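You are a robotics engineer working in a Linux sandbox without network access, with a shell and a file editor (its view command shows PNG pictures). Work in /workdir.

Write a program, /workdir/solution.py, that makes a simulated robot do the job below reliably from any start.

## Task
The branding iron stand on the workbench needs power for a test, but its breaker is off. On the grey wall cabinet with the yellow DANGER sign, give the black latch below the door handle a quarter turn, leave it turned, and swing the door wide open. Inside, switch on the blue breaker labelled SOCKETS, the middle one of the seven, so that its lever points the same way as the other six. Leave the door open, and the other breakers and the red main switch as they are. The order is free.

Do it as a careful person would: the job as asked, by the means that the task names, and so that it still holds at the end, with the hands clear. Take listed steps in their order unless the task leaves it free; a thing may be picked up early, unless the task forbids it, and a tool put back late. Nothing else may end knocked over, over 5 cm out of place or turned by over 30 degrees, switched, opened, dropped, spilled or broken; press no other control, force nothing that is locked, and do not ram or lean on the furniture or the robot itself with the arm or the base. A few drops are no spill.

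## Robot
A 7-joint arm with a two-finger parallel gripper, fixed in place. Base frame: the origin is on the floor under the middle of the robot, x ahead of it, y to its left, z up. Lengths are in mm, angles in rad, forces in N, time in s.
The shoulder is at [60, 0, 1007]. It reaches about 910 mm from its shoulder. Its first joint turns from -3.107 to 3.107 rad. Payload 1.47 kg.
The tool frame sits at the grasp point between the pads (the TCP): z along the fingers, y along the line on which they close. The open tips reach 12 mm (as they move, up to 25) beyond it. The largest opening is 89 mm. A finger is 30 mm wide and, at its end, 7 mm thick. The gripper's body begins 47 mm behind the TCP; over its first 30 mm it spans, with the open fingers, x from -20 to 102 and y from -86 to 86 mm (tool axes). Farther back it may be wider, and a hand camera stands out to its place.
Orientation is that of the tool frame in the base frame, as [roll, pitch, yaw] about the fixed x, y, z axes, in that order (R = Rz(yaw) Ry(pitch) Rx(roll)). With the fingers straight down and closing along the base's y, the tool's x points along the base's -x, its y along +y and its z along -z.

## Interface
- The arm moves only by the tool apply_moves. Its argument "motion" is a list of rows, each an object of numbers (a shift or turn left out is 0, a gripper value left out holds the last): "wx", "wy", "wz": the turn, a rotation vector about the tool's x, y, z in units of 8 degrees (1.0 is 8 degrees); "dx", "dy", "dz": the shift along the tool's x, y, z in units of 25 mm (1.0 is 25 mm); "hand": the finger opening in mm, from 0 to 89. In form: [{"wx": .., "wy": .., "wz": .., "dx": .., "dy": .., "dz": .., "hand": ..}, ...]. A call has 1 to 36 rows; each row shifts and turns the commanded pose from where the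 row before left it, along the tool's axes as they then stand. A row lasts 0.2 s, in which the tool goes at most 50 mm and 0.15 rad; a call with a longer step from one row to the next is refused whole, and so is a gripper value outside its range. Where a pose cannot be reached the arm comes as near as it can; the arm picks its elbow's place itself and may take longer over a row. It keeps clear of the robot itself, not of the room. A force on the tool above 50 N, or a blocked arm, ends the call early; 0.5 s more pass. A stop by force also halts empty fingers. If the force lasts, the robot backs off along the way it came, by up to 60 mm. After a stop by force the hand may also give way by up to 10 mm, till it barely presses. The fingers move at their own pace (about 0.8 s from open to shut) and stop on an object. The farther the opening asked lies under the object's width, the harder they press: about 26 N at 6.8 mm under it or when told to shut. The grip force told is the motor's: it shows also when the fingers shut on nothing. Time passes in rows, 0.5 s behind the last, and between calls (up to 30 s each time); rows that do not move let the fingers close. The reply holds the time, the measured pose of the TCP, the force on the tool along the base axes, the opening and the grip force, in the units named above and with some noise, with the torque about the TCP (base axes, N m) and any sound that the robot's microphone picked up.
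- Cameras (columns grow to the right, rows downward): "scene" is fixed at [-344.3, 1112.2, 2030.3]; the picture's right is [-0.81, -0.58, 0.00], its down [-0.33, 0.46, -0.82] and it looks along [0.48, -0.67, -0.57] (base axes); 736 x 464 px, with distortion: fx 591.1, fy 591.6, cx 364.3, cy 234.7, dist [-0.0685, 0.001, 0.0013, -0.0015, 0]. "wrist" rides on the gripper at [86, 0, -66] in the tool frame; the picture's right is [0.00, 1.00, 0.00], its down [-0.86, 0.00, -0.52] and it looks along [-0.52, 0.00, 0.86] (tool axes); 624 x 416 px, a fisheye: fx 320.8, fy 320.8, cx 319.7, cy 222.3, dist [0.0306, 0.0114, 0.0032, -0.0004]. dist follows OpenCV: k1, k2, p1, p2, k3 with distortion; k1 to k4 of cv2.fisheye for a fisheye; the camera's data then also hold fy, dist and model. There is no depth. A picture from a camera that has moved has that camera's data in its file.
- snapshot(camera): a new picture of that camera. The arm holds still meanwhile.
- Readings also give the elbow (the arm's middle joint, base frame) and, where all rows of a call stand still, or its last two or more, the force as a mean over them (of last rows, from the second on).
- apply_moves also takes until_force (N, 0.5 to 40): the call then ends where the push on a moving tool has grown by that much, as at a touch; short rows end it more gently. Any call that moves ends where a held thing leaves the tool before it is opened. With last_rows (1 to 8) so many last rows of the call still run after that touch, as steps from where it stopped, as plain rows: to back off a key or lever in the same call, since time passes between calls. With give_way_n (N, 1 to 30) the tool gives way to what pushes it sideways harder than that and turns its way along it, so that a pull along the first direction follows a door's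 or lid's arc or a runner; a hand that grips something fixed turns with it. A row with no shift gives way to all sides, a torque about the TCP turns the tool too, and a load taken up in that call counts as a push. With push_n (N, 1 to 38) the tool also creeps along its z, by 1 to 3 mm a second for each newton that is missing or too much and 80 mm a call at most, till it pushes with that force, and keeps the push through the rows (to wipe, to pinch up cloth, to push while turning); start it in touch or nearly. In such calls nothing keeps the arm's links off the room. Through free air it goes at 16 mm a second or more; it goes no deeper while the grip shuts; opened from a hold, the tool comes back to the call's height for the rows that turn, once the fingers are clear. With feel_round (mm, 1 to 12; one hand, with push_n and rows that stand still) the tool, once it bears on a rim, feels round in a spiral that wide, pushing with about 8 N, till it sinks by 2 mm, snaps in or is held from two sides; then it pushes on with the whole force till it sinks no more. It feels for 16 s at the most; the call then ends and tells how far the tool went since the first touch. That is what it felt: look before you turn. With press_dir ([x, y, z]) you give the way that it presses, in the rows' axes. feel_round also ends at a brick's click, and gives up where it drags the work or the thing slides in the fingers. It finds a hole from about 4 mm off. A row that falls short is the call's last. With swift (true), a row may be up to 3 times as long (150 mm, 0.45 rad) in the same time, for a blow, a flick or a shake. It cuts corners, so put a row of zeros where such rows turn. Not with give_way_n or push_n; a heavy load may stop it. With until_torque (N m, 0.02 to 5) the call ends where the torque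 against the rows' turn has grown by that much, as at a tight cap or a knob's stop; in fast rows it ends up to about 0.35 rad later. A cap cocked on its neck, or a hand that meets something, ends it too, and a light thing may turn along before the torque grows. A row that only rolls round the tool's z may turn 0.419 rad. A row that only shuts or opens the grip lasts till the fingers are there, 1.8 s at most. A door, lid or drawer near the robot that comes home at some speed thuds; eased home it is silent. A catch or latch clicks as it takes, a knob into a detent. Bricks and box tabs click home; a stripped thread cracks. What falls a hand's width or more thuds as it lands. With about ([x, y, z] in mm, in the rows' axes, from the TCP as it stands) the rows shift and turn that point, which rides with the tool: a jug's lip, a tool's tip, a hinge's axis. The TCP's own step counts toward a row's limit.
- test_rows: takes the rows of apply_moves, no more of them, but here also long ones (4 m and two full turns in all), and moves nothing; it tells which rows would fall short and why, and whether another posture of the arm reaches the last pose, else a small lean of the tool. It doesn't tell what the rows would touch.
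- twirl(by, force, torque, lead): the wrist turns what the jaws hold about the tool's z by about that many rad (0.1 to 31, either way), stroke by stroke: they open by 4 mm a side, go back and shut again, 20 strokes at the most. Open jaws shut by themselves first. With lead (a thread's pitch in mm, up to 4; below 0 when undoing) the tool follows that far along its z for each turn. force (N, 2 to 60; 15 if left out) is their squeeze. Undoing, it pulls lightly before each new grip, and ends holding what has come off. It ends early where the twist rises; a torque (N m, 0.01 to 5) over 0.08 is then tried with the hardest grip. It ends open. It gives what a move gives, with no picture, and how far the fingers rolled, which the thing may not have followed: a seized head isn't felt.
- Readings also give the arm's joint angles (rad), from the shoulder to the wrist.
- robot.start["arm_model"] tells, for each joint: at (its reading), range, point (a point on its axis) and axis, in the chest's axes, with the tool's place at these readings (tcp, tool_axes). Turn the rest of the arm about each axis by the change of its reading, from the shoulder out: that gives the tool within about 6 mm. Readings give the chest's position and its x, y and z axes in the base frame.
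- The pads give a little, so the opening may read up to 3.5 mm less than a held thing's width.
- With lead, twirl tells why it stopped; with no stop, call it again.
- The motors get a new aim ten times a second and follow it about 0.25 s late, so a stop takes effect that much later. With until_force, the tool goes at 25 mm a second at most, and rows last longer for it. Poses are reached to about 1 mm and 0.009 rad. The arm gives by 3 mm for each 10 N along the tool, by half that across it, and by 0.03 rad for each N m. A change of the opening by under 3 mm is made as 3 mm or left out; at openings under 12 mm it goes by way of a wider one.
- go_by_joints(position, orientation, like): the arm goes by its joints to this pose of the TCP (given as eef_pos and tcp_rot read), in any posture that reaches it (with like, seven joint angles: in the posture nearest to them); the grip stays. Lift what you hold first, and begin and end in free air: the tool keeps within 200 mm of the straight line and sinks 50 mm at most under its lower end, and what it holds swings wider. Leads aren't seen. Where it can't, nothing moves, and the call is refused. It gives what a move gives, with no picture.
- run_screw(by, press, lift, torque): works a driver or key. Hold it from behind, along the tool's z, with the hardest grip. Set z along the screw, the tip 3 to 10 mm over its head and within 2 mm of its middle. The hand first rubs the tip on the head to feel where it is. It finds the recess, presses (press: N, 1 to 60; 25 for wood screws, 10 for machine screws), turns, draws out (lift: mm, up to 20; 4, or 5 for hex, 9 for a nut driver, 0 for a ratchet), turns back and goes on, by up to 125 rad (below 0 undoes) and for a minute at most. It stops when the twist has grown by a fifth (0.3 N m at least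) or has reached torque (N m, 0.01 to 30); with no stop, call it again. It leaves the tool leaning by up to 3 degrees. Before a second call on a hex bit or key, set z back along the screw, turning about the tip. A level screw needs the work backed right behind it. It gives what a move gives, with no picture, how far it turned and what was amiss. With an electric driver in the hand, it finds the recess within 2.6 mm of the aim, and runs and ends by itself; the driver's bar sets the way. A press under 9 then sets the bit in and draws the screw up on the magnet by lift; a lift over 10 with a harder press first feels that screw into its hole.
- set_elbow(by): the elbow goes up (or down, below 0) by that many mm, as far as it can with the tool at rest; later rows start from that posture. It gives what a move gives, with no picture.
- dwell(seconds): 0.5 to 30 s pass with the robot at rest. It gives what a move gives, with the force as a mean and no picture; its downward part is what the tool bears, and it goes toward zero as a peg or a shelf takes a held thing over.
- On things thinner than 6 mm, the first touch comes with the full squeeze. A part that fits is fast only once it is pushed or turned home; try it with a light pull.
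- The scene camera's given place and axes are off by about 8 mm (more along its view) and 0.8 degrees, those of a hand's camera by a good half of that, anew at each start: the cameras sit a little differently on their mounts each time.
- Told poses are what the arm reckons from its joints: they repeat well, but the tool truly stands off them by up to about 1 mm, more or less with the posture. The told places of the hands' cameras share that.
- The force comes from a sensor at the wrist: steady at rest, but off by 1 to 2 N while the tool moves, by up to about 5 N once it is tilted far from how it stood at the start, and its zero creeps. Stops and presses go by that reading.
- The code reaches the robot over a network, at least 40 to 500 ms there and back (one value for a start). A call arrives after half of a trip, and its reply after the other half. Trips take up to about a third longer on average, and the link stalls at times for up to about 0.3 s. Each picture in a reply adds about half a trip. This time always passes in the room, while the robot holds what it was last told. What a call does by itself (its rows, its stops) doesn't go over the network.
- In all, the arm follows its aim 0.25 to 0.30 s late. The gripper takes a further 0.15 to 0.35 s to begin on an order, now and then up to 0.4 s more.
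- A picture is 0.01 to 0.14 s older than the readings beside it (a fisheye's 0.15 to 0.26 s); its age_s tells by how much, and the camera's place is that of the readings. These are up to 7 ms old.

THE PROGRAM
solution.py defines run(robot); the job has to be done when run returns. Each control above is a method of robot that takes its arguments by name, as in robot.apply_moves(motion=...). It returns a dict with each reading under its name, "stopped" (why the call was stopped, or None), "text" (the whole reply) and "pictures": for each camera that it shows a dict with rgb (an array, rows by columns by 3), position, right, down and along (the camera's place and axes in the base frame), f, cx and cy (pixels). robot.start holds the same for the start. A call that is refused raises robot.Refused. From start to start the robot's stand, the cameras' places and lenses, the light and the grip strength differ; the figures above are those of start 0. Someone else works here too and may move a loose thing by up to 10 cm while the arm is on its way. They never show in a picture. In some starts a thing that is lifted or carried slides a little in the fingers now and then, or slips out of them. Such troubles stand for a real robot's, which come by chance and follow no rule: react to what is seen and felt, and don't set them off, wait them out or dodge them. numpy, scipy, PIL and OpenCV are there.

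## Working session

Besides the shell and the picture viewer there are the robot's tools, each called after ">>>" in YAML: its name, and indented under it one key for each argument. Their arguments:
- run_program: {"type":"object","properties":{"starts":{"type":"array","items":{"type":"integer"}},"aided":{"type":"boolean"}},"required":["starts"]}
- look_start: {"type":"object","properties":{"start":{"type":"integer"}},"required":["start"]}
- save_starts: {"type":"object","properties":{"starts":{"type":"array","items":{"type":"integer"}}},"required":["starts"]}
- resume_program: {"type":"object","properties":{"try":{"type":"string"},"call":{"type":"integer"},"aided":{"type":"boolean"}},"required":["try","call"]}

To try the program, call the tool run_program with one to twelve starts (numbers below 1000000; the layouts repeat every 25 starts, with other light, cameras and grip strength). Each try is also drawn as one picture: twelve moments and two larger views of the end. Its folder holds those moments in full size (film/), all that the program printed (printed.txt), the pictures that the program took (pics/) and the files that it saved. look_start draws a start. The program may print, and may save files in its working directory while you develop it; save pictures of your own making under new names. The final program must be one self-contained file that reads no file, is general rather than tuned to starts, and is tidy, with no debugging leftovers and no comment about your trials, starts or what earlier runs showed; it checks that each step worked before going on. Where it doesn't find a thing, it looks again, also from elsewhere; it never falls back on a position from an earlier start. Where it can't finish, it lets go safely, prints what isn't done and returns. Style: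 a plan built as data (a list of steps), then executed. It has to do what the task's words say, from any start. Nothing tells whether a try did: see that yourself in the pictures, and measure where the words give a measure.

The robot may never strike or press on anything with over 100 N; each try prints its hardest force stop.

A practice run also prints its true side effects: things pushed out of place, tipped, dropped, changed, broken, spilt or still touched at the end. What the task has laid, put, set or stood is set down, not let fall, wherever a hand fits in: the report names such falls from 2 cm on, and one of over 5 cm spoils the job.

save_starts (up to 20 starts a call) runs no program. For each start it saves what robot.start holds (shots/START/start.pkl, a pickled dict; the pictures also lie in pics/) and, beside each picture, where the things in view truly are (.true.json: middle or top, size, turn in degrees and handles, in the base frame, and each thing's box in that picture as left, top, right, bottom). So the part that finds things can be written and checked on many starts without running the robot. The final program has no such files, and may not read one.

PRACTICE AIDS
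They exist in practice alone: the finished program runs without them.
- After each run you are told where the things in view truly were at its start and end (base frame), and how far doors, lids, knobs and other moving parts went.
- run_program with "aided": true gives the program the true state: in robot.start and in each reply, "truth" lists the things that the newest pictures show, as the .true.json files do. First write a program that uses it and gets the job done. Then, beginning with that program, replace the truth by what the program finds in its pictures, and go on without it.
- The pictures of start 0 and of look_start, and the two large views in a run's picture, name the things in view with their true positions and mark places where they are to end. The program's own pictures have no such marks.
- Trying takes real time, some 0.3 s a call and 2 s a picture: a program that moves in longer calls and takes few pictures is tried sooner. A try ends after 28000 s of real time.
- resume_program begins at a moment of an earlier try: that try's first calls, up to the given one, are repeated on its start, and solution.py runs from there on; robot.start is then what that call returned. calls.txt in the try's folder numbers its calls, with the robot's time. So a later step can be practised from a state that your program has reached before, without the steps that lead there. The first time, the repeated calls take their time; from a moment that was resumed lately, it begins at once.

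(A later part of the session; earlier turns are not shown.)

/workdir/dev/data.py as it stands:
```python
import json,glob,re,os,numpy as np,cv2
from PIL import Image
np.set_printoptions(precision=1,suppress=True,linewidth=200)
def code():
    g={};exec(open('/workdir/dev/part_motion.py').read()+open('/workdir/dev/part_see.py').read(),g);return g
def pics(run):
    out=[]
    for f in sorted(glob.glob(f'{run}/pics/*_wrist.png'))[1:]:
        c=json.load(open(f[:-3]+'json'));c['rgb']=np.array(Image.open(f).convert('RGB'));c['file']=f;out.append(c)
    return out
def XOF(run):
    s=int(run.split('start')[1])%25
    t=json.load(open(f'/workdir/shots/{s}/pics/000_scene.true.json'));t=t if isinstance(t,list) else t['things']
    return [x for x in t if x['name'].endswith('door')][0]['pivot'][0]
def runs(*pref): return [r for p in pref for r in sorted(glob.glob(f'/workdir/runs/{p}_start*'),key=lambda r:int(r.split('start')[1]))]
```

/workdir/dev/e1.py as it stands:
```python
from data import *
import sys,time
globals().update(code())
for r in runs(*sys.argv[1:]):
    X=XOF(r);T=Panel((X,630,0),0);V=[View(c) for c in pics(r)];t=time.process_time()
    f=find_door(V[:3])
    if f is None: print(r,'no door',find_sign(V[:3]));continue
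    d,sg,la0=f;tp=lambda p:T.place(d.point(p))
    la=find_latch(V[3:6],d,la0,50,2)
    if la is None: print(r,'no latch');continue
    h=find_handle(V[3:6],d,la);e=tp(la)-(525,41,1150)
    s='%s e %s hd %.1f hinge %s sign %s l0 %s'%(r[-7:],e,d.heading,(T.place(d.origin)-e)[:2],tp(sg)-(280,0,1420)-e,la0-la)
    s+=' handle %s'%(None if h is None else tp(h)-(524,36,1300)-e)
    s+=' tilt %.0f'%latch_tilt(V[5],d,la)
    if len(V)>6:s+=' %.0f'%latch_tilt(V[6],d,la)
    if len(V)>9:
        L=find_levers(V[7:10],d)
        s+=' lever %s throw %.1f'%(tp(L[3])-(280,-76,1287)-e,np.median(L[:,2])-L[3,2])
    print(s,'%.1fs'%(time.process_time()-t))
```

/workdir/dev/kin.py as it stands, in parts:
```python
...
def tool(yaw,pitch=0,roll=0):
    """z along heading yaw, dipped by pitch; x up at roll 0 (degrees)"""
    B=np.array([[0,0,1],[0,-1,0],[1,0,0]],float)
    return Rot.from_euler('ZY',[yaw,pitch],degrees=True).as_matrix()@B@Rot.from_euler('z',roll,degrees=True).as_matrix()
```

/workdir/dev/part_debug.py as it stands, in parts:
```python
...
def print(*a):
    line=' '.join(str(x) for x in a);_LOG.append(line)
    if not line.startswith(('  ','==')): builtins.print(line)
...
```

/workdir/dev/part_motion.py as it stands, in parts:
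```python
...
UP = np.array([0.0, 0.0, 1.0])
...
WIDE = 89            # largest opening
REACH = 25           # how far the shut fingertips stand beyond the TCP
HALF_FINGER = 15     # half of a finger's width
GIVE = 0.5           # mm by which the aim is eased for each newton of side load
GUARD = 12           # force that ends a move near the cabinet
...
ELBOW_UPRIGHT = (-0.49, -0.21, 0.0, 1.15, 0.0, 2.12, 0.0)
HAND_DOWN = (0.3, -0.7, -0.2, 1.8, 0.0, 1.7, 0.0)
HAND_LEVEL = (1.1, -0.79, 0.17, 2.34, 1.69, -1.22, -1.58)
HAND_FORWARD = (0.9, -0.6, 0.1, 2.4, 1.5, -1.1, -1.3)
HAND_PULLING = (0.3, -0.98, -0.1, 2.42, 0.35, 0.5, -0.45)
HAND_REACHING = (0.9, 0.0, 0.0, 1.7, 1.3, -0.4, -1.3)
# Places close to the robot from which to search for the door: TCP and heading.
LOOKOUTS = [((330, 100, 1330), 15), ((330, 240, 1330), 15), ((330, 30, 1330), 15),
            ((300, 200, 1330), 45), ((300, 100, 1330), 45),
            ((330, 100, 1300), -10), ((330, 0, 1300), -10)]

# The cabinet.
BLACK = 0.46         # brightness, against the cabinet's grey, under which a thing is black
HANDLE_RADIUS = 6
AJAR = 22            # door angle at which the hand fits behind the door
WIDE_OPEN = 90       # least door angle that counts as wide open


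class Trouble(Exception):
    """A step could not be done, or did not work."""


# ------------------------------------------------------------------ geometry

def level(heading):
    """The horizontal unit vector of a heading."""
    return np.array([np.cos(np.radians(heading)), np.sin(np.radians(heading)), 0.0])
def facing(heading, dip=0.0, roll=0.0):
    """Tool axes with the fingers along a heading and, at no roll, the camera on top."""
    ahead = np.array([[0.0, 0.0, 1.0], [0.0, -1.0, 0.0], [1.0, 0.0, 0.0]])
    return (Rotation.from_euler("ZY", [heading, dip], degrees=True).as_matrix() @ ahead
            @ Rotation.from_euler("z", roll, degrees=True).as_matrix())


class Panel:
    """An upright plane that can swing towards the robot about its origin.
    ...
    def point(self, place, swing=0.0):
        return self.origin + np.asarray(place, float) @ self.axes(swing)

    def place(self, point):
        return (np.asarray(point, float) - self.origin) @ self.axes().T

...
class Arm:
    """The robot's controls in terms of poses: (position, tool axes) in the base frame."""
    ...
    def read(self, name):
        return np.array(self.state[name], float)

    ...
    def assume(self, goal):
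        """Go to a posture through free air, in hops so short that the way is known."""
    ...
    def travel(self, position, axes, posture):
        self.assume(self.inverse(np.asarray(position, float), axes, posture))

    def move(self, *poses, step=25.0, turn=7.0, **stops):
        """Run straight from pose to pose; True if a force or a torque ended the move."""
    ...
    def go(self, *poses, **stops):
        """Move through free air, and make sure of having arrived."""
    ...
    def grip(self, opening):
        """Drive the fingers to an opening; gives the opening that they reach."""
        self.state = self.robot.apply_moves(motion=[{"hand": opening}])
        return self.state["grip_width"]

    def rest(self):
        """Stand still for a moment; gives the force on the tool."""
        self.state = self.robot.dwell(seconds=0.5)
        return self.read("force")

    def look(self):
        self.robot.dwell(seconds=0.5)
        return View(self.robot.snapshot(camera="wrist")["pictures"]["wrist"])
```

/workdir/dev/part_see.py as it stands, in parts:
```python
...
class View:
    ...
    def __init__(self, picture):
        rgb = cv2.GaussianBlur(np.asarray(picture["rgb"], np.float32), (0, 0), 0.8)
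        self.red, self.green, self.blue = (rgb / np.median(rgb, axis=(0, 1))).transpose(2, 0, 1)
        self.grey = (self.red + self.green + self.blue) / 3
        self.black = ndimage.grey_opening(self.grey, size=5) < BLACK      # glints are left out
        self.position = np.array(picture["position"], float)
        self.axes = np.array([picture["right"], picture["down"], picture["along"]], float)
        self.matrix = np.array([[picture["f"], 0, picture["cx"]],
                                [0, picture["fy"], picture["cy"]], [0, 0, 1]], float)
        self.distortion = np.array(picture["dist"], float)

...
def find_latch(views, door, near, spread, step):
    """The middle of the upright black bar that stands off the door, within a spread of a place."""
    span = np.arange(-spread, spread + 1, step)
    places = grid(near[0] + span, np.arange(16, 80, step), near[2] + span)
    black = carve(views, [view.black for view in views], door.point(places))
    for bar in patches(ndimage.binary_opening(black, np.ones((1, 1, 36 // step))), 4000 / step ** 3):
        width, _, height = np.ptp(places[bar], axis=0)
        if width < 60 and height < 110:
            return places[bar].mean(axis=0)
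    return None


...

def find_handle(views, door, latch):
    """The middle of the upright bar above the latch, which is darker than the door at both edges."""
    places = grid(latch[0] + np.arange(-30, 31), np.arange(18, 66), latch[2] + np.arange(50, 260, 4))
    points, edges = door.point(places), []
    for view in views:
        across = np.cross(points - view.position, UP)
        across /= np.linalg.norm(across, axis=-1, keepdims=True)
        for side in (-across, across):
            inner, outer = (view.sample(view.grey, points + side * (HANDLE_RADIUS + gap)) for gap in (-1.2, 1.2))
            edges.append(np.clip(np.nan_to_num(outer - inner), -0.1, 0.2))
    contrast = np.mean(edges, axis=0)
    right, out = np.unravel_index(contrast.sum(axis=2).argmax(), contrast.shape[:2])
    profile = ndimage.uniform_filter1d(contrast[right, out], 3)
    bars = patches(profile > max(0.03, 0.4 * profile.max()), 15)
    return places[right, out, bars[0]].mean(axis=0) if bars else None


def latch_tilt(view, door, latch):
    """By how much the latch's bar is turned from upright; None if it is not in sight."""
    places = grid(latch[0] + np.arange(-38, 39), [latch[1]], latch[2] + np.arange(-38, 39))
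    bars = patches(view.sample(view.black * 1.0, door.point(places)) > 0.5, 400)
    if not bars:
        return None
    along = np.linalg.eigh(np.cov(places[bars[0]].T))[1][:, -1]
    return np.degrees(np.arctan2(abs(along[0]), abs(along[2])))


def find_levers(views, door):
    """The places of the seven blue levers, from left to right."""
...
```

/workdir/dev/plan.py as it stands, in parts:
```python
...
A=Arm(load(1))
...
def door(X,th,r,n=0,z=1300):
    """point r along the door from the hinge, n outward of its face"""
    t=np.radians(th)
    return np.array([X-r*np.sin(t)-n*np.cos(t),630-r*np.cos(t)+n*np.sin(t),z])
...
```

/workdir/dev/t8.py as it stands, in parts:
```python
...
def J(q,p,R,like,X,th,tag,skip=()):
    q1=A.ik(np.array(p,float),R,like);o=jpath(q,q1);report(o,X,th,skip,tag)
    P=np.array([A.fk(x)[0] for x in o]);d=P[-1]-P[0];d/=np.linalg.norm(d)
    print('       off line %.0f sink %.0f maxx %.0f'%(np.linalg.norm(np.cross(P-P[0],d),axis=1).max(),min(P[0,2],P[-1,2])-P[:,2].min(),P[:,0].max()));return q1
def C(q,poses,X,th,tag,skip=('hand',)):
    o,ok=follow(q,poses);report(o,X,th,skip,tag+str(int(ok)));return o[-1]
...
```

```bash
cd /workdir/dev; python - <<'E'
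s=open('part_see.py').read()
s=s.replace('''        self.black = ndimage.grey_opening(self.grey, size=5) < BLACK      # glints are left out
''','''        self.black = ndimage.grey_opening(np.maximum(self.red, self.grey), size=5) < BLACK  # without glints
''')
s=s.replace('''        width, _, height = np.ptp(places[bar], axis=0)
        if width < 60 and height < 110:
''','''        slab = places[bar][np.abs(places[bar][:, 1] - places[bar][:, 1].mean()) <= step]
        width, _, height = np.ptp(slab, axis=0)
        print('      cand',places[bar].mean(0),bar.sum()*step**3,width,height) if DBG else 0
        if width < 40 and height < 110:
''')
s+='\nDBG=0\n'
open('part_see.py','w').write(s)
E
sed -i "s/^BLACK = [0-9.]* */BLACK = 0.4          /" part_motion.py; sed -i 's/^DBG=0/DBG=1/' part_see.py; python e1.py 014 015;  sed -i 's/^DBG=1/DBG=0/' part_see.py
```

```text
      cand [ 242.2   41.7 -261.1] 42496 8.0 68.0
      cand [ 517.8   36.6 -262.8] 23784 12.0 76.0
_start0 e [-2.5  4.9  5.6] hd -0.0 hinge [7.2 4. ] sign [ 3.8  4.2 -7.2] l0 [1.  5.1 1.7] handle [2.  1.4 2. ] tilt 13 90 lever [0.8 3.9 3. ] throw 19.5 0.8s
      cand [ 246.5   40.4 -259.2] 42176 8.0 72.0
      cand [ 524.1   37.8 -260.5] 27352 12.0 78.0
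_start2 e [ 3.  -1.1  1.6] hd -0.7 hinge [ 1.4 -3.3] sign [-0.4  0.2 -9.5] l0 [0.6 2.6 1.4] handle [ 0.   2.2 -2. ] tilt 13 89 lever [0.5 3.1 0.8] throw 19.5 0.8s
      cand [ 242.8   42.  -260.2] 41792 8.0 68.0
      cand [ 518.9   35.8 -262.9] 24448 10.0 78.0
_start0 e [-2.5  4.3  5.4] hd -0.1 hinge [6.2 3.9] sign [ 3.7  4.6 -7.1] l0 [1.4 6.2 2.7] handle [ 2.   2.2 -2. ] tilt 13 90 lever [1.  3.5 2.6] throw 19.9 1.0s
      cand [ 246.7   40.3 -259.5] 41472 8.0 72.0
      cand [ 523.7   37.8 -263.5] 23640 10.0 78.0
_start2 e [ 2.8 -0.9 -1.3] hd -0.8 hinge [ 1.9 -4.2] sign [-0.1 -0.3 -6.5] l0 [1.  2.5 4. ] handle [0.1 1.2 0. ] tilt 12 89 0.8s
      cand [ 241.9   39.1 -263.5] 42816 8.0 80.0
      cand [ 502.3   38.  -263.7] 25048 12.0 78.0
_start4 e [-4.7 -2.7 -2.8] hd -0.4 hinge [22.9 -0.3] sign [ 1.9  1.4 -6.3] l0 [-1.4  1.1  0.2] handle [ 2.  2. -2.] tilt 15 90 lever [1.4 1.6 1.6] throw 20.0 0.8s
      cand [ 247.5   41.6 -257. ] 40960 8.0 72.0
      cand [ 521.8   38.8 -258.1] 25848 10.0 80.0
_start5 e [ 4.3  7.1 -2.5] hd -0.8 hinge [ 3.8 -4.9] sign [  1.3  -1.1 -11.9] l0 [3.2 2.8 1.1] handle [-1.   2.2 -4. ] tilt 12 90 lever [-0.3  4.2  0.9] throw 19.3 0.8s
      cand [ 246.6   41.1 -259.6] 40256 8.0 68.0
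      cand [ 522.4   36.8 -258.4] 25592 10.0 78.0
_start6 e [-2.4  4.4  2.4] hd -0.9 hinge [ 3.2 -3.8] sign [  1.5   0.5 -11.6] l0 [ 2.5  4.3 -1.2] handle [ 0.1  1.2 -2. ] tilt 14 88 0.7s
      cand [ 245.6   36.3 -261.3] 37760 8.0 76.0
      cand [ 521.2   36.  -262.7] 23792 12.0 78.0
_start7 e [ 0.5  6.4 -2.2] hd -0.9 hinge [ 4.4 -3.3] sign [ 2.   1.1 -7.3] l0 [2.  0.3 1.4] handle [0. 2. 0.] tilt 18 87 lever [0.6 3.3 4. ] throw 19.4 0.7s
      cand [ 246.8   39.  -259.6] 35712 8.0 72.0
      cand [ 542.    35.7 -261.1] 24392 10.0 78.0
_start8 e [ 0.5 -5.9  2.9] hd -1.5 hinge [-15.9  -9.2] sign [-1.5 -1.3 -8.9] l0 [-0.7  3.3  1.5] handle [ 0.1  1.3 -4. ] tilt 14 88 lever [0.3 4.  0.5] throw 19.9 0.8s
      cand [ 246.2   38.8 -259.1] 32896 8.0 68.0
      cand [ 518.6   37.6 -258.4] 23648 10.0 80.0
_start9 e [ 2.6 -1.5 -4.3] hd -0.4 hinge [ 6.7 -0.2] sign [ -1.6   1.7 -11.6] l0 [-0.7  1.3 -0.7] handle [-1.   0.4 -6. ] tilt 12 88 0.8s
      cand [ 244.4   35.5 -265.4] 38528 12.0 76.0
      cand [ 536.5   37.4 -265. ] 25488 12.0 80.0
start10 e [-1.6  3.2 -8.5] hd -1.1 hinge [-10.7  -6.8] sign [ 1.5 -1.1 -5. ] l0 [ 0.1 -1.9 -0.4] handle [1.  3.6 2. ] tilt 14 89 lever [1.4 3.9 3.7] throw 19.7 0.8s
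      cand [ 242.7   40.8 -259.9] 43328 8.0 72.0
      cand [ 520.2   38.3 -262.9] 28304 12.0 78.0
start11 e [  2.7 -12.8  -3.5] hd -0.2 hinge [4.9 0.9] sign [-0.9  1.8 -7.1] l0 [-3.4  2.5  3. ] handle [ 1.   2.7 -2. ] tilt 14 90 0.7s
      cand [ 244.3   40.6 -258. ] 39360 12.0 68.0
      cand [ 514.9   34.3 -262.7] 23120 12.0 78.0
start12 e [-0.4 -0.   1.8] hd -0.1 hinge [10.1  5.5] sign [ 0.6  6.1 -7.3] l0 [-0.2  6.3  4.7] handle [ 0.   2.7 -2. ] tilt 13 90 0.8s
      cand [ 244.6   38.8 -258.4] 42304 12.0 72.0
      cand [ 512.7   36.4 -260.6] 27792 12.0 78.0
start18 e [-0.1 -6.2 -0.5] hd 0.4 hinge [12.1  8. ] sign [-1.9  6.3 -9.4] l0 [-2.1  2.5  2.2] handle [-1.   1.7 -4. ] tilt 14 89 0.8s
```

```bash
cd /workdir/runs; for r in 015_start0 015_start4 015_start5 015_start7 015_start8 015_start10; do f=$r/log.txt; [ -f $f ] || f=$r/printed.txt; grep -h "   rise" $f | awk '{printf "%s:%s ",$2,$4}'; echo; grep -h "felt\|front\|   drag" $f; done; ls 015_start0; grep -n "heard" 015_start0/printed.txt 015_start0/log.txt 2>/dev/null | sed 's/.*\[\(.\)heard/heard/' | cut -c1-200 | head
```

```text
-24.4:0.0 -20.9:-0.1 -17.5:-0.1 -14.5:0.0 -11.5:-0.2 -9.9:2.0 -9.5:0.9 -8.8:3.9 -0.6:4.9 2.0:3.9 4.3:-0.1 11.0:-0.3 12.5:0.3 13.0:4.4 13.3:8.8 13.5:12.4 13.8:15.6 
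   front 49.299999999999955 [ 525.   41. 1150.]
   felt [ 524.8   54.7 1150.1] drag 0.2594154842085195 True
   drag 0.282842712474619 True 109.8024163425828
-23.3:0.0 -20.3:0.1 -17.9:0.0 -14.4:0.0 -11.5:0.0 -10.1:2.5 -9.6:2.7 -8.3:7.9 -5.2:12.2 2.4:7.1 4.7:2.1 7.7:-0.3 12.1:-0.2 12.7:5.1 13.1:11.6 13.6:16.7 
   front 49.5 [ 525.   41. 1150.]
   felt [ 525.    54.5 1150.2] drag 0.3604002417696708 True
   drag 0.45825756949558405 True 109.81972312836876
-23.9:0.1 -21.0:0.2 -18.0:0.2 -14.5:0.2 -11.7:0.2 -9.5:1.9 -9.1:1.5 -8.1:5.3 -2.9:8.2 2.8:4.5 3.8:0.7 11.1:0.2 12.5:0.2 13.0:4.2 13.7:11.7 13.9:16.2 
   front 49.19999999999999 [ 525.   41. 1150.]
   felt [ 524.9   54.5 1150.4] drag 0.47063588428976594 True
   drag 0.1732050807568877 True 109.79200884020949
-24.0:0.1 -21.4:0.2 -18.3:0.1 -15.0:0.1 -12.1:0.0 -9.5:0.2 -8.3:4.3 -7.0:11.5 2.4:4.2 3.0:5.3 7.3:5.1 7.9:0.0 11.4:0.1 13.0:2.7 13.4:8.5 13.7:14.8 
   front 49.0 [ 525.   41. 1150.]
   felt [ 525.2   54.8 1150.1] drag 0.4603540020557132 True
   drag 0.0 True 109.78852394143736
-25.1:0.2 -21.8:0.4 -19.1:0.1 -15.6:0.3 -13.1:0.1 -9.9:0.2 -9.5:0.2 -9.2:6.3 -8.8:8.4 -8.5:11.8 -8.2:15.4 -7.7:17.2 6.0:11.2 14.3:6.1 14.4:9.1 14.6:12.3 14.8:15.9 
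   front 49.39999999999998 [ 525.   41. 1150.]
   felt [ 524.8   55.3 1150.2] drag 0.13899270529873728 True
   drag 0.6082762530298219 True 109.79898371151135
-23.4:0.2 -20.3:0.0 -17.2:0.1 -14.1:0.1 -11.4:0.2 -8.9:0.9 -8.7:2.1 -8.2:8.2 -7.7:11.8 -7.4:13.9 6.0:8.4 10.9:3.2 12.9:-0.1 13.3:3.9 13.7:11.7 14.0:16.6 
   front 49.60000000000002 [ 525.   41. 1150.]
   felt [ 523.7   54.8 1150.4] drag 0.20985871637491108 True
   drag 0.3464101615137755 True 109.6914013882673
calls.txt
film
film.png
pics
printed.txt
solution.py
heard: click']
```

```bash
cd /workdir/dev; cat t8.py; cat plan.py | head -80; cat kin.py
```

```text
from plan import *
def J(q,p,R,like,X,th,tag,skip=()):
    q1=A.ik(np.array(p,float),R,like);o=jpath(q,q1);report(o,X,th,skip,tag)
    P=np.array([A.fk(x)[0] for x in o]);d=P[-1]-P[0];d/=np.linalg.norm(d)
    print('       off line %.0f sink %.0f maxx %.0f'%(np.linalg.norm(np.cross(P-P[0],d),axis=1).max(),min(P[0,2],P[-1,2])-P[:,2].min(),P[:,0].max()));return q1
def C(q,poses,X,th,tag,skip=('hand',)):
    o,ok=follow(q,poses);report(o,X,th,skip,tag+str(int(ok)));return o[-1]
if __name__=='__main__':
  for s,X in ((1,522),(18,572),(0,622)):
    print('X',X)
    q=np.array(load(s)['joint angles']);p,R,_,_=A.fk(q)
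    q=C(q,[((290,p[1],1340),R)],X,0,'up')
    q=J(q,(300,30,1350),tool(0,70,0),[0,-.5,0,1.5,0,1.7,0],X,0,'home')
    q=J(q,(300,110,1380),tool(30,5),[.1,-1,0,2.3,1.1,.6,-1.1],X,0,'look1')
    q=J(q,(X-130,105,1220),tool(0),[.8,-.6,.05,2.75,1.2,-1.0,-.9],X,0,'look2')
    q=C(q,[((X-85,105,1150),tool(0)),((X-47,105,1150),tool(0)),((X-47,105,1150),tool(0,0,-95)),((X-85,105,1150),tool(0,0,-90)),((X-130,105,1260),tool(0,0,-30))],X,0,'latch')
    Rh=tool(25,18);g=door(X,0,524,38)
    q=J(q,g-Rh[:,2]*70,Rh,[.15,-.9,-.05,2.36,.75,.6,-.82],X,0,'preh',('hand',))
    q=C(q,[(g,Rh)],X,0,'handle')
    th=22;ths=np.linspace(0,th,8)
    q=C(q,[(door(X,t,524,38),tool(25+t*5/22,18)) for t in ths[1:]],X,ths,'pull')
    Re=tool(30,18);Rp=tool(100,15)
    q=C(q,[(door(X,th,524,38)-Re[:,2]*42,Re)],X,th,'off')
    q=C(q,[(door(X,th,640,55),tool(45,18)),(door(X,th,650,-65,1340),Rp),(door(X,th,500,-65,1340),Rp)],X,th,'round')
    ths=np.linspace(th,102,12)
    q=C(q,[(door(X,t,500-100*u,-40,1340),tool(100+5*u,15)) for t,u in zip(ths,np.linspace(0,1,12))],X,ths,'push')
    q=C(q,[(door(X,102,380,-120,1340),tool(100,15))],X,102,'away')
    q=J(q,(X-150,420,1340),tool(25,0),[.9,0,0,1.7,1.3,-.4,-1.3],X,102,'look3')
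    q=C(q,[((X-60,350,1330),tool(20)),((X+50,350,1270),tool(20)),((X+50,350,1330),tool(20))],X,102,'brk')
from kin import *
np.set_printoptions(precision=2,suppress=True,linewidth=170)
A=Arm(load(1))
def follow(q,poses,step=15,turn=.08):
    out=[np.array(q,float)]
    for P,Q in poses:
        p,R,_,_=A.fk(out[-1]);P=np.array(P,float);rv=Rot.from_matrix(R.T@Q).as_rotvec()
        n=int(max(1,np.ceil(np.linalg.norm(P-p)/step),np.ceil(np.linalg.norm(rv)/turn)))
        for i in range(1,n+1):
            q=A.ik(p+(P-p)*i/n,R@Rot.from_rotvec(rv*i/n).as_matrix(),out[-1],30)
            if q is None: return out,False
            out.append(q)
    return out,True
def spheres(q):
    """rough sphere model; returns dict link -> (centres, radius)"""
    p,R,P,Ax=A.fk(q)
    S=P[0];E=P[3];W=P[5];F=P[6]
    L=lambda a,b,n:np.linspace(a,b,n)
    up=Ax[2];fo=Ax[4]
    d={}
    d['base']=(L(S-[0,0,270],S-[0,0,60],5),55)
    d['sh']=(np.array([S+Ax[1]*70,S-Ax[1]*10,S+Ax[1]*70+up*60]),55)
    d['upper']=(L(S+up*120,S+up*230,4),52)
    d['elbow']=(np.array([E+Ax[3]*50,E,E-Ax[3]*50]),52)
    d['fore']=(L(W-fo*270,W-fo*60,6),48)
    d['wrist']=(np.array([W+Ax[5]*40,W,W-Ax[5]*40,p-R[:,2]*247,p-R[:,2]*200]),48)
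    z=R[:,2];x=R[:,0];y=R[:,1]
    d['hand']=(np.array([p-z*150,p-z*110,p-z*85+y*30,p-z*85-y*30]),38)
    d['cam']=(np.array([p-z*75+x*90,p-z*100+x*55]),25)
    return d
def selfclear(q):
    d=spheres(q);m=1e9;who=None
    for a,bs in (('base',['fore','wrist','hand','cam','elbow']),('sh',['fore','wrist','hand','cam']),('upper',['wrist','hand','cam']),('elbow',['hand','cam']),('fore',['cam'])):
        for b in bs:
            c=np.linalg.norm(d[a][0][:,None]-d[b][0][None],axis=2).min()-d[a][1]-d[b][1]
            if c<m:m=c;who=a+'-'+b
    return m,who
def boxd(P,lo,hi):
    c=(np.array(lo)+hi)/2;h=(np.array(hi)-lo)/2;d=np.abs(P-c)-h
    return np.linalg.norm(np.maximum(d,0),axis=1)+np.minimum(d.max(1),0)
def envclear(q,X,th,skip=()):
    d=spheres(q);m=1e9;who=None
    c,s=np.cos(np.radians(th)),np.sin(np.radians(th))
    for k,(C,r) in d.items():
        if k in('base',)+tuple(skip):continue
        v=C-[X,630,0];D=np.c_[v[:,0]*c-v[:,1]*s,v[:,0]*s+v[:,1]*c,v[:,2]]
        obs={'door':boxd(D,[0,-562,1050],[18,0,1550]),'handle':boxd(D,[-47,-570,1120],[0,-495,1365]),
             'mast':np.hypot(C[:,0]+100,C[:,1]-178)-32,'head':boxd(C,[-165,105,1480],[5,260,1650]),
             'bench':boxd(C,[X-560,-2000,0],[X+200,-150,955]),'iron':boxd(C,[X-200,-430,900],[X-130,-340,1260]),
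             'switch':boxd(C,[X+35,-70,1220],[X+200,60,1480]),'side':boxd(C,[X+10,55,1050],[X+200,75,1550])}
        for o,dd in obs.items():
            if dd.min()-r<m:m=dd.min()-r;who=k+'-'+o
    return m,who
def lim(q): return np.minimum(q-A.rng[:,0],A.rng[:,1]-q).min()
def door(X,th,r,n=0,z=1300):
    """point r along the door from the hinge, n outward of its face"""
    t=np.radians(th)
    return np.array([X-r*np.sin(t)-n*np.cos(t),630-r*np.cos(t)+n*np.sin(t),z])
if __name__=='__main__':
    q=load(1)['joint angles'];R=A.fk(q)[1]
    o,ok=follow(q,[((300,50,1350),R)]);print(o[-1])
    o,ok=follow(o[-1],[((330,80,1350),tool(0,60,180))]);print(o[-1])
    for s in (0,1,2,18):
        q=np.array(load(s)['joint angles']);print(selfclear(q),envclear(q,522,0))
def report(o,X,th=0,skip=(),tag=''):
    ths=np.broadcast_to(th,len(o)) if np.ndim(th)==0 else np.interp(np.linspace(0,1,len(o)),np.linspace(0,1,len(th)),th)
    sc=min((selfclear(x) for x in o),key=lambda t:t[0]);ec=min((envclear(x,X,t,skip) for x,t in zip(o,ths)),key=lambda t:t[0])
    l=min(lim(x) for x in o)
    if tag is not None: print('%-8s lim %.2f self %.0f %s env %.0f %s'%(tag,l,*sc,*ec),o[-1],A.fk(o[-1])[2][3])
    return min(l*250,sc[0],ec[0])
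def jpath(a,b,n=30): return list(np.linspace(a,b,n))
def ikn(p,R,like,w=np.ones(7),q0=None):
    like=np.array(like,float)
    def f(q):
        pp,RR,_,_=A.fk(q)
        return np.r_[(pp-p)/3,Rot.from_matrix(RR@R.T).as_rotvec()*100,(q-like)*w]
    r=least_squares(f,np.clip(like if q0 is None else q0,A.rng[:,0]+.11,A.rng[:,1]-.11),bounds=(A.rng[:,0]+.1,A.rng[:,1]-.1))
    return r.x,np.linalg.norm(r.fun[:6])
import numpy as np, pickle, cv2, json
from scipy.spatial.transform import Rotation as Rot
from scipy.optimize import least_squares
def load(s): return pickle.load(open(f'/workdir/shots/{s}/start.pkl','rb'))
def rodr(a,t):
    K=np.array([[0,-a[2],a[1]],[a[2],0,-a[0]],[-a[1],a[0],0]])
    return np.eye(3)+np.sin(t)*K+(1-np.cos(t))*K@K
class Arm:
    def __init__(s,start):
        m=start['arm_model']; c=np.array(start['chest position'])
        s.at=np.array(m['at']); s.rng=np.array(m['range'])
        s.pt=np.array(m['point'])+c; s.ax=np.array(m['axis']); s.ax/=np.linalg.norm(s.ax,axis=1)[:,None]
        s.tcp=np.array(m['tcp'])+c; s.R=np.array(m['tool_axes']).T
    def fk(s,q):
        R=np.eye(3);t=np.zeros(3);P=[];A=[]
        for i in range(7):
            P.append(R@s.pt[i]+t);A.append(R@s.ax[i])
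            r=rodr(s.ax[i],q[i]-s.at[i])
            t=t+R@(s.pt[i]-r@s.pt[i]);R=R@r
        return R@s.tcp+t,R@s.R,np.array(P),np.array(A)
    def jac(s,q):
        p,R,P,A=s.fk(q)
        return p,R,np.vstack([np.cross(A,p-P).T,A.T]),P
    def ik(s,p,R,q0,it=100):
        q=np.array(q0,float);W=np.array([1/300]*3+[1]*3)
        for _ in range(it):
            pp,RR,J,P=s.jac(q)
            e=np.r_[p-pp,Rot.from_matrix(R@RR.T).as_rotvec()]*W
            if np.linalg.norm(e)<1e-4: return q
            J=J*W[:,None]
            d=J.T@np.linalg.solve(J@J.T+1e-3*np.eye(6),e)
            d*=min(1,.3/np.abs(d).max())
            q=np.clip(q+d,s.rng[:,0],s.rng[:,1])
        return None
def K(c): return np.array([[c['f'],0,c['cx']],[0,c.get('fy',c['f']),c['cy']],[0,0,1.]])
def Rc(c): return np.array([c['right'],c['down'],c['along']],float)
def proj(c,P):
    P=np.atleast_2d(np.array(P,float)); Q=(P-np.array(c['position']))@Rc(c).T
    if c['model']=='fisheye':
        r=np.hypot(Q[:,0],Q[:,1]);th=np.arctan2(r,Q[:,2]);k=c['dist']
        d=th*(1+k[0]*th**2+k[1]*th**4+k[2]*th**6+k[3]*th**8)/np.maximum(r,1e-9)
        return np.c_[c['f']*Q[:,0]*d+c['cx'],c['fy']*Q[:,1]*d+c['cy']]
    return cv2.projectPoints(Q,np.zeros(3),np.zeros(3),K(c),np.array(c['dist'],float))[0][:,0]
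def ray(c,uv):
    uv=np.array(uv,float).reshape(-1,1,2)
    if c['model']=='fisheye': n=cv2.fisheye.undistortPoints(uv,K(c),np.array(c['dist'],float))
    else: n=cv2.undistortPoints(uv,K(c),np.array(c['dist'],float))
    d=np.c_[n[:,0],np.ones(len(n))]@Rc(c)
    return d/np.linalg.norm(d,axis=1)[:,None]
def tri(os,ds):
    A=np.zeros((3,3));b=np.zeros(3)
    for o,d in zip(os,ds):
        M=np.eye(3)-np.outer(d,d);A+=M;b+=M@o
    p=np.linalg.solve(A,b)
    return p,[round(float(np.linalg.norm(np.cross(p-o,d))),1) for o,d in zip(os,ds)]
def tool(yaw,pitch=0,roll=0):
    """z along heading yaw, dipped by pitch; x up at roll 0 (degrees)"""
    B=np.array([[0,0,1],[0,-1,0],[1,0,0]],float)
    return Rot.from_euler('ZY',[yaw,pitch],degrees=True).as_matrix()@B@Rot.from_euler('z',roll,degrees=True).as_matrix()
```

```bash
cd /workdir/dev; cat > t9.py <<'E'
from t8 import *
X=522
q=A.ik(np.array([330,100,1330.]),tool(15,-10),(1.1, -0.79, 0.17, 2.34, 1.69, -1.22, -1.58))
L=[((330, 240, 1330), 15), ((330, 30, 1330), 15),((330,-40,1310),0),((330,70,1280),5),((330,170,1280),15),((330,280,1310),25)]
for p,h in L:
    q=C(q,[(p,tool(h,-10))],X,0,str(p[1]),())
    J(q,door(X,0,475,130,1290),tool(0),(0.9, -0.6, 0.1, 2.4, 1.5, -1.1, -1.3),X,0,'  ->fit')
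for X in (522,622):
    print('X',X)
    q=A.ik(door(X,0,475,130,1290),tool(0),(0.9, -0.6, 0.1, 2.4, 1.5, -1.1, -1.3))
    for s,o,u in ((50,130,140),(0,130,70),(-30,130,100),(30,130,100),(0,150,150),(0,106,0)): q=C(q,[(door(X,0,525+s,o,1150+u),tool(0))],X,0,'fit',())
    q=A.ik(door(X,0,210,150,1340),tool(25),(0.9, 0.0, 0.0, 1.7, 1.3, -0.4, -1.3))
    for s,o,u in ((-50,120,40),(50,120,40),(0,50,0),(-40,90,-20),(40,90,-20),(0,140,60)): q=C(q,[(door(X,0,280+s,o,1300+u),tool(0))],X,108,'brk',())
E
python t9.py | grep -v "off line"
```

```text
2401     lim 0.54 self 112 fore-cam env 70 upper-bench [ 1.11 -0.56  0.27  2.41  1.36 -1.12 -1.15] [  -2.71  -94.12 1282.47]
  ->fit  lim 0.54 self 112 fore-cam env 78 fore-mast [ 0.96 -0.56  0.18  2.39  1.53 -1.1  -1.27] [ -11.9   -85.86 1282.92]
301      lim 0.54 self 112 fore-cam env 42 upper-bench [ 1.19 -1.3   0.01  2.6   1.56 -0.91 -1.78] [ -39.46 -249.37 1136.1 ]
  ->fit  lim 0.55 self 113 fore-cam env 42 upper-bench [ 0.96 -0.56  0.18  2.39  1.53 -1.1  -1.27] [ -11.9   -85.86 1282.92]
-401     lim 0.48 self 113 fore-cam env 38 upper-bench [ 1.06 -1.34 -0.02  2.68  1.49 -1.03 -1.74] [ -72.6  -238.72 1126.07]
  ->fit  lim 0.48 self 113 fore-cam env 38 upper-bench [ 0.96 -0.56  0.18  2.39  1.53 -1.1  -1.27] [ -11.9   -85.86 1282.92]
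701      lim 0.37 self 106 sh-wrist env 38 upper-bench [ 1.08 -1.06  0.14  2.79  1.41 -1.09 -1.29] [ -54.73 -199.41 1196.21]
  ->fit  lim 0.37 self 106 sh-wrist env 73 upper-bench [ 0.96 -0.56  0.18  2.39  1.53 -1.1  -1.27] [ -11.9   -85.86 1282.92]
1701     lim 0.37 self 106 sh-wrist env 73 upper-bench [ 1.12 -0.82  0.2   2.73  1.31 -1.07 -1.06] [ -27.43 -157.07 1244.47]
  ->fit  lim 0.43 self 113 fore-cam env 85 sh-mast [ 0.96 -0.56  0.18  2.39  1.53 -1.1  -1.27] [ -11.9   -85.86 1282.92]
2801     lim 0.43 self 114 sh-fore env 86 fore-mast [ 1.14 -0.56  0.23  2.51  1.2  -1.   -0.97] [   1.35  -97.54 1282.18]
  ->fit  lim 0.55 self 113 fore-cam env 85 sh-mast [ 0.96 -0.56  0.18  2.39  1.53 -1.1  -1.27] [ -11.9   -85.86 1282.92]
X 522
fit1     lim 0.55 self 113 fore-cam env 85 sh-mast [ 0.95 -0.88  0.02  2.54  1.53 -0.97 -1.46] [ -51.83 -156.04 1234.72]
fit1     lim 0.42 self 116 fore-cam env 85 sh-mast [ 0.95 -0.71  0.11  2.74  1.38 -1.07 -1.05] [ -33.15 -120.54 1262.9 ]
fit1     lim 0.42 self 114 fore-cam env 85 sh-mast [ 0.96 -0.62  0.16  2.57  1.46 -1.09 -1.13] [ -20.69 -100.1  1275.61]
fit1     lim 0.49 self 114 fore-cam env 85 sh-mast [ 0.95 -0.83  0.06  2.67  1.44 -1.   -1.25] [ -48.27 -145.33 1243.35]
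fit1     lim 0.49 self 113 fore-cam env 85 sh-mast [ 0.97 -0.75  0.14  2.45  1.6  -1.07 -1.42] [ -37.46 -129.26 1256.98]
fit1     lim 0.23 self 68 sh-wrist env 84 sh-mast [ 0.9  -0.54  0.04  2.92  1.09 -1.14 -0.64] [  -7.32  -80.87 1285.57]
brk1     lim 0.22 self 92 fore-cam env 71 elbow-mast [ 1.18  0.33  0.27  1.28  1.48 -1.43 -1.55] [ 101.55  136.25 1268.29]
brk1     lim 0.22 self 92 fore-cam env 72 elbow-mast [ 1.08 -0.05  0.23  1.77  1.54 -1.31 -1.42] [  65.89   36.65 1302.35]
brk1     lim 0.34 self 100 fore-cam env 83 sh-mast [ 1.04  0.18  0.18  1.63  1.45 -1.24 -1.32] [ 104.38   94.11 1285.84]
brk1     lim 0.29 self 98 fore-cam env 79 elbow-mast [ 1.12  0.28  0.23  1.56  1.45 -1.36 -1.3 ] [ 105.69  121.66 1274.73]
brk1     lim 0.29 self 98 fore-cam env 79 elbow-mast [ 1.06  0.    0.2   1.93  1.46 -1.27 -1.19] [  76.62   50.32 1299.91]
brk1     lim 0.23 self 93 fore-cam env 74 elbow-mast [ 1.15  0.13  0.28  1.48  1.53 -1.43 -1.54] [  82.52   85.31 1291.26]
X 622
fit1     lim 0.71 self 123 fore-cam env 83 sh-mast [ 0.82 -0.63 -0.15  2.45  1.2  -0.76 -1.19] [ -23.25 -100.24 1274.77]
fit1     lim 0.55 self 124 fore-cam env 83 sh-mast [ 0.9  -0.46 -0.15  2.61  1.01 -0.95 -0.83] [  13.47  -71.81 1292.2 ]
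fit1     lim 0.55 self 123 fore-cam env 84 sh-mast [ 0.91 -0.41 -0.08  2.46  1.15 -0.95 -0.97] [  20.85  -57.07 1296.59]
fit1     lim 0.59 self 123 fore-cam env 83 sh-mast [ 0.87 -0.57 -0.17  2.57  1.06 -0.86 -0.98] [  -7.53  -93.98 1281.38]
fit1     lim 0.59 self 126 fore-cam env 83 sh-mast [ 0.86 -0.55 -0.03  2.37  1.34 -0.87 -1.25] [  -9.71  -83.67 1284.15]
fit1     lim 0.44 self 118 fore-cam env 83 sh-mast [ 0.88 -0.26 -0.28  2.72  0.71 -1.08 -0.47] [  54.73  -29.12 1303.24]
brk1     lim 0.44 self 104 fore-cam env 77 sh-mast [ 1.1   0.47  0.13  1.04  1.54 -1.22 -1.64] [ 134.02  161.94 1245.42]
brk1     lim 0.44 self 104 fore-cam env 77 sh-mast [ 1.01  0.07  0.09  1.62  1.5  -1.1  -1.43] [  95.26   64.65 1295.39]
brk1     lim 0.56 self 112 fore-cam env 80 sh-mast [ 0.97  0.35  0.05  1.38  1.46 -1.03 -1.39] [ 142.38  125.89 1263.76]
brk1     lim 0.51 self 109 fore-cam env 78 sh-mast [ 1.06  0.41  0.08  1.36  1.45 -1.15 -1.36] [ 137.07  146.17 1254.48]
brk1     lim 0.51 self 109 fore-cam env 78 sh-mast [ 0.99  0.14  0.05  1.76  1.38 -1.07 -1.19] [ 108.89   79.47 1289.63]
brk1     lim 0.46 self 105 fore-cam env 82 sh-mast [ 1.08  0.24  0.12  1.32  1.55 -1.2  -1.58] [ 110.08  108.28 1279.65]
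```

```bash
cd /workdir/dev; python - <<'E'
s=open('part_see.py').read()
s=s.replace("        print('      cand',places[bar].mean(0),bar.sum()*step**3,width,height) if DBG else 0\n","").replace('\nDBG=0\n','')
a=s.index('def find_handle');b=s.index('def latch_tilt')
s=s[:b]+'''def find_fittings(views, door, near):
    """The places of the latch and of the handle above it."""
    latch = find_latch(views, door, near, spread=50, step=2)
    handle = None if latch is None else find_handle(views, door, latch)
    return None if handle is None else (latch, handle)


'''+s[b:]
open('part_see.py','w').write(s)
s=open('part_motion.py').read()
a=s.index('LOOKOUTS = ');b=s.index('class Trouble')
s=s[:a]+'''LOOKOUTS = [((330, 100, 1330), 15), ((330, 240, 1330), 15), ((330, 30, 1330), 15),
            ((330, 70, 1280), 5), ((330, 170, 1280), 15), ((330, 280, 1310), 25)]

# Places for a closer look, as (right, out, up) from the latch and from the door's middle.
# Three views are needed; the others are for looking again.
LATCH_STATIONS = [(-50, 90, 140), (50, 90, 140), (0, 90, 70), (-30, 90, 100), (30, 90, 100), (0, 110, 150)]
BREAKER_STATIONS = [(-50, 120, 40), (50, 120, 40), (0, 60, 0), (-40, 90, -20), (40, 90, -20), (0, 140, 60)]

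# The cabinet.
BLACK = 0.4          # brightness, against the cabinet's grey, under which a thing is black
LATCH_FRONT = 10     # from the middle of the latch's bar to its front
HANDLE_RADIUS = 6
TURNED = 80          # least tilt of the latch that counts as a quarter turn
AJAR = 22            # door angle at which the hand fits behind the door
WIDE_OPEN = 90       # least door angle that counts as wide open
ALIKE = 3            # levers whose heights differ by less than this point the same way


'''+s[b:]
s=s.replace('''    def rest(self):''','''    def back_off(self, distance):
        self.go((self.position - distance * self.axes[:, 2], self.axes), until_force=GUARD)

    def rest(self):''')
s+='''
    def search(self, poses, find):
        """Look from pose after pose until three views or more let a thing be found."""
        views = []
        for pose in poses:
            self.go(pose)
            views.append(self.look())
            for first in range(len(views) - 2):
                found = find(views[first:])
                if found is not None:
                    return found
        raise Trouble("nothing of the kind can be made out")
'''
open('part_motion.py','w').write(s)
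E
cat > part_job.py <<'E'


# ----------------------------------------------------------------------- job

class Job:
    """The steps of the job, and what they learn about the cabinet.

    The camera's mounting is known only roughly.  So there are two panels for the
    shut door: where it is seen, and where the hand finds it, as felt at the latch.
    Places are the same on both.
    """

    def __init__(self, robot):
        self.arm = Arm(robot)
        self.seen = self.door = None
        self.sign = self.latch = self.handle = self.levers = None
        self.latch_felt = False
        self.tilt = 0.0        # how far the latch is turned
        self.swing = 0.0       # how far the door stands open

    def pose(self, place, yaw=0.0, dip=0.0, roll=0.0, swing=0.0):
        """The TCP at a place on the door; the yaw counts from square to the cabinet."""
        return self.door.point(place, swing), facing(self.door.heading + yaw, dip, roll)

    def align(self, latch_point, direction):
        """Shift the door along a direction, to where its latch is felt."""
        self.door.origin += direction * ((latch_point - self.door.point(self.latch)) @ direction)

    def middle(self):
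        return np.array([self.sign[0], 0, self.handle[2]])

    def throw(self):
        """How far the middle lever hangs below the other six."""
        return np.median(np.delete(self.levers[:, 2], 3)) - self.levers[3, 2]

    def raise_hand(self):
        arm = self.arm
        arm.grip(WIDE)
        if arm.read("elbow")[1] > 50:
            arm.go(((340, -150, 1330), arm.axes))
            arm.assume(ELBOW_UPRIGHT)
        arm.travel((330, 20, 1290), facing(0, 70), HAND_DOWN)
        position, heading = LOOKOUTS[0]
        arm.travel(position, facing(heading, -10), HAND_LEVEL)

    def survey_door(self):
        poses = [(position, facing(heading, -10)) for position, heading in LOOKOUTS]
        self.seen, self.sign, self.latch = self.arm.search(poses, find_door)
        self.door = Panel(self.seen.origin, self.seen.heading)

    def survey_fittings(self):
        poses = [self.pose(self.latch + station) for station in LATCH_STATIONS]
        self.arm.travel(*poses[0], HAND_FORWARD)
        self.arm.grip(WIDE)
        self.latch, self.handle = self.arm.search(
            poses, lambda views: find_fittings(views, self.seen, self.latch))

    def feel_latch(self):
        arm = self.arm
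        arm.go(self.pose(self.latch + (0, 65, 0)))
        arm.grip(0)
        self.latch_felt = arm.move(self.pose(self.latch + (0, 12, 0)), step=2, until_force=5)
        if self.latch_felt:
            self.align(arm.position + arm.axes @ (0, 0, REACH + LATCH_FRONT), arm.axes[:, 2])
        arm.go(self.pose(self.latch + (0, 60, 0)))
        if not self.latch_felt:
            self.survey_fittings()

    def turn_latch(self):
        """Turn the latch anticlockwise, out of its keeper and up to its stop; then look at it."""
        arm = self.arm
        arm.go(self.pose(self.latch + (0, 60, 0), roll=-self.tilt))
        arm.grip(48)
        unloaded = arm.rest()
        arm.go(self.pose(self.latch + (0, LATCH_FRONT + 5, 0), roll=-self.tilt), step=5, until_force=8)
        if not 8 < arm.grip(0) < 25:
            raise Trouble("the fingers did not close on the latch")
        self.align(arm.position, arm.axes[:, 1])

        def roll(angle, **options):
            relief = (arm.rest() - unloaded) * GIVE
            turned = arm.axes @ Rotation.from_euler("z", -angle, degrees=True).as_matrix()
            return arm.move((arm.position + relief, turned), **options)

        drag = 0.3
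        for _ in range(int((75 - self.tilt) / 15)):
            if roll(15, turn=4, until_torque=1.2):
                raise Trouble("the latch does not turn")
            drag = max(drag, abs(arm.read("ft_torque") @ arm.axes[:, 2]))
        roll(45, turn=1.2, until_torque=drag + 0.15)
        self.align(arm.position, arm.axes[:, 1])
        arm.grip(48)
        arm.back_off(42)
        arm.go(self.pose(self.latch + LATCH_STATIONS[2]))
        arm.grip(WIDE)
        for station in LATCH_STATIONS[2:]:
            arm.go(self.pose(self.latch + station))
            self.tilt = latch_tilt(arm.look(), self.seen, self.latch)
            if self.tilt is not None:
                return
        raise Trouble("the latch is no longer in sight")

    def pull_ajar(self):
        """Pull the handle along its arc, easing any side load, for as long as it is held."""
        arm, door = self.arm, self.door
        position, axes = self.pose(self.handle, 25, 18, swing=self.swing)
        arm.travel(position - 70 * axes[:, 2], axes, HAND_PULLING)
        arm.grip(36)
        unloaded = arm.rest()
        arm.go((position - 6 * axes[:, 2], axes), step=5, until_force=8)
        arm.grip(0)
        grasp = Panel(door.origin, door.heading - self.swing).place(arm.position)
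        for _ in range(15):
            if not 6 < arm.state["grip_width"] < 22:
                break
            self.swing = door.swing(grasp, arm.position)
            if self.swing > AJAR - 0.7:
                break
            goal = min(self.swing + 3, AJAR)
            pull = door.point(grasp, goal) - door.point(grasp, self.swing)
            load = arm.read("force") - unloaded
            relief = (load - pull * (load @ pull) / (pull @ pull)) * GIVE
            if arm.move((arm.position + pull + relief, facing(door.heading + 25 + goal / 4, 18)),
                        step=4, until_force=25):
                break
        arm.grip(30)
        arm.back_off(38)

    def push_wide(self):
        """Reach round the door's edge, and push its inner face until it meets its stop."""
        arm = self.arm
        radius, _, height = self.handle + (0, 0, 40)

        def behind(right, out, swing):
            return self.pose((radius + right, out, height), 100 + swing / 20, 15, swing=swing)

        def sweep(first, last):
            return [behind(np.interp(swing, (AJAR, 100), (-24, -124)), -40, swing)
                    for swing in np.linspace(first, last, 10)]

        arm.go(self.pose((radius + 116, 55, height - 40), 45, 18, swing=self.swing), until_force=GUARD)
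        arm.grip(0)
        arm.go(behind(126, -65, self.swing), behind(-24, -65, self.swing), until_force=GUARD)
        unloaded = arm.rest()
        if arm.move(*sweep(self.swing, WIDE_OPEN), until_force=20):
            raise Trouble("something is in the door's way")
        drag = np.linalg.norm(arm.read("force") - unloaded)
        if arm.move(*sweep(WIDE_OPEN, 120), step=1.5, until_force=drag + 4):
            self.swing = self.door.swing((radius - 124, -40, height), arm.position)
        arm.go(behind(-144, -120, 100))

    def reach_in(self):
        self.arm.travel(*self.pose(self.middle() + (-70, 150, 40), 25), HAND_REACHING)
        self.survey_levers()

    def survey_levers(self):
        poses = [self.pose(self.middle() + station) for station in BREAKER_STATIONS]
        self.levers = self.arm.search(poses, lambda views: find_levers(views, self.seen))

    def flip_breaker(self):
        """Lift the middle lever to its stop with the top edge of the shut fingers; then look at it."""
        arm, lever = self.arm, self.levers[3]
        axes = facing(self.door.heading + 15, -5)
        edge = axes @ (HALF_FINGER, 0, REACH)

        def edge_at(out, up):
            return self.door.point(lever + (0, out, up)) - edge, axes

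        arm.go(edge_at(60, -28))
        arm.go(edge_at(1, -28), step=5, until_force=6)
        unloaded = arm.rest()
        for _ in range(30):
            arm.move((arm.position + 3 * UP, arm.axes))
            push = (unloaded - arm.read("force")) @ UP
            rise = (arm.position + edge - self.door.point(lever)) @ UP
            if push > (14 if rise > 0 else 40) or rise > 25:
                break
        arm.move((arm.position - 20 * UP, arm.axes))
        arm.go(edge_at(70, -10))
        self.survey_levers()

    def withdraw(self):
        self.arm.go(self.pose(self.middle() + (0, 140, 40)))

    def let_go(self):
        """Release whatever the fingers hold, and draw them back from the cabinet."""
        arm = self.arm
        try:
            if arm.state["grip_width"] > 5:
                arm.grip(min(arm.state["grip_width"] + 25, WIDE))
            if self.door is not None:
                arm.back_off(40)
        except (Trouble, arm.robot.Refused) as trouble:
            print(f"Could not draw the hand back: {trouble}.")


Step = namedtuple("Step", "what act done tries")

PLAN = [
    Step("raise the hand to look ahead", Job.raise_hand, lambda job: abs(job.arm.axes[2, 2]) < 0.3, 1),
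    Step("find the door with the DANGER sign", Job.survey_door, lambda job: job.door is not None, 1),
    Step("find its latch and its handle", Job.survey_fittings, lambda job: job.handle is not None, 1),
    Step("feel for the latch", Job.feel_latch, lambda job: job.latch_felt, 3),
    Step("give the latch a quarter turn", Job.turn_latch, lambda job: job.tilt > TURNED, 3),
    Step("pull the door ajar", Job.pull_ajar, lambda job: job.swing > AJAR - 2, 3),
    Step("swing the door wide open", Job.push_wide, lambda job: job.swing >= WIDE_OPEN, 1),
    Step("find the seven breakers", Job.reach_in, lambda job: job.levers is not None, 1),
    Step("switch on the SOCKETS breaker", Job.flip_breaker, lambda job: abs(job.throw()) < ALIKE, 3),
    Step("draw the hand clear", Job.withdraw, lambda job: job.door.place(job.arm.position)[1] > 130, 1),
]


def perform(step, job):
    """Carry out a step, again if need be, until its check holds."""
    for _ in range(step.tries):
        if not step.done(job):
            step.act(job)
    if not step.done(job):
        raise Trouble("it did not work")


def run(robot):
    job = Job(robot)
    for number, step in enumerate(PLAN):
        try:
            perform(step, job)
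        except (Trouble, robot.Refused) as trouble:
            print(f"Could not {step.what}: {trouble}.")
            job.let_go()
            print("Not done: " + "; ".join(left.what for left in PLAN[number:]) + ".")
            return
    print("The latch is turned, the door stands wide open and the SOCKETS breaker is on.")
E
cat > part_debug.py <<'E'


# ---- development harness
import warnings, time
np.set_printoptions(precision=2,suppress=True,linewidth=200)
class Logged:
    def __init__(s,r): s.r=r; s.start=r.start; s.Refused=r.Refused
    def __getattr__(s,name):
        f=getattr(s.r,name)
        def call(**kw):
            l=f(**kw)
            if name=='apply_moves' or (name=='go_by_joints' and l['stopped']):
                R=Rotation.from_euler('xyz',l['tcp_rot']).as_matrix()
                print('  .',l['time_s'],'n',len(kw.get('motion',[])),l['eef_pos'],'z',R[:,2],'roll %.1f'%np.degrees(np.arctan2(R[2,1],R[2,0])),'F',l['force'],'T',l['ft_torque'],'w',l['grip_width'],l['grasp_force'],'q',np.round(l['joint angles'],2),(l['stopped'] or '')[:50],[x for x in l['text'].split('\n') if 'sound' in x or 'heard' in x or 'short' in x])
            if name=='snapshot': print('  . snap')
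            return l
        return call
import builtins
_LOG=[]
def print(*a):
    line=' '.join(str(x) for x in a);_LOG.append(line)
    if not line.startswith(('  ','==')): builtins.print(line)
_perform=perform
def perform(step,job):
    def act(job):
        print('==',step.what);step.act(job)
        d=job.door
        if d is not None:
            print('== > hinge',d.origin,'hd %.1f'%d.heading,'shift',d.origin-job.seen.origin,'latch',d.point(job.latch),'handle',None if job.handle is None else d.point(job.handle),'tilt',round(job.tilt,1),'swing %.1f'%job.swing,'' if job.levers is None else ('lever',d.point(job.levers[3]),round(job.throw(),1)))
    _perform(step._replace(act=act),job)
_run=run
def run(robot):
    try: _run(Logged(robot))
    finally: open('log.txt','w').write('\n'.join(_LOG)+'\n')
E
cat part_motion.py part_see.py part_job.py part_debug.py > ../solution.py; python -c "import ast;ast.parse(open('../solution.py').read())"; python e1.py 014
```

```text
_start0 e [-2.5  4.9  5.6] hd -0.0 hinge [7.2 4. ] sign [ 3.8  4.2 -7.2] l0 [1.  5.1 1.7] handle [2.  1.4 2. ] tilt 13 90 lever [0.8 3.9 3. ] throw 19.5 1.0s
_start2 e [ 3.  -1.1  1.6] hd -0.7 hinge [ 1.4 -3.3] sign [-0.4  0.2 -9.5] l0 [0.6 2.6 1.4] handle [ 0.   2.2 -2. ] tilt 13 89 lever [0.5 3.1 0.8] throw 19.5 1.0s
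```

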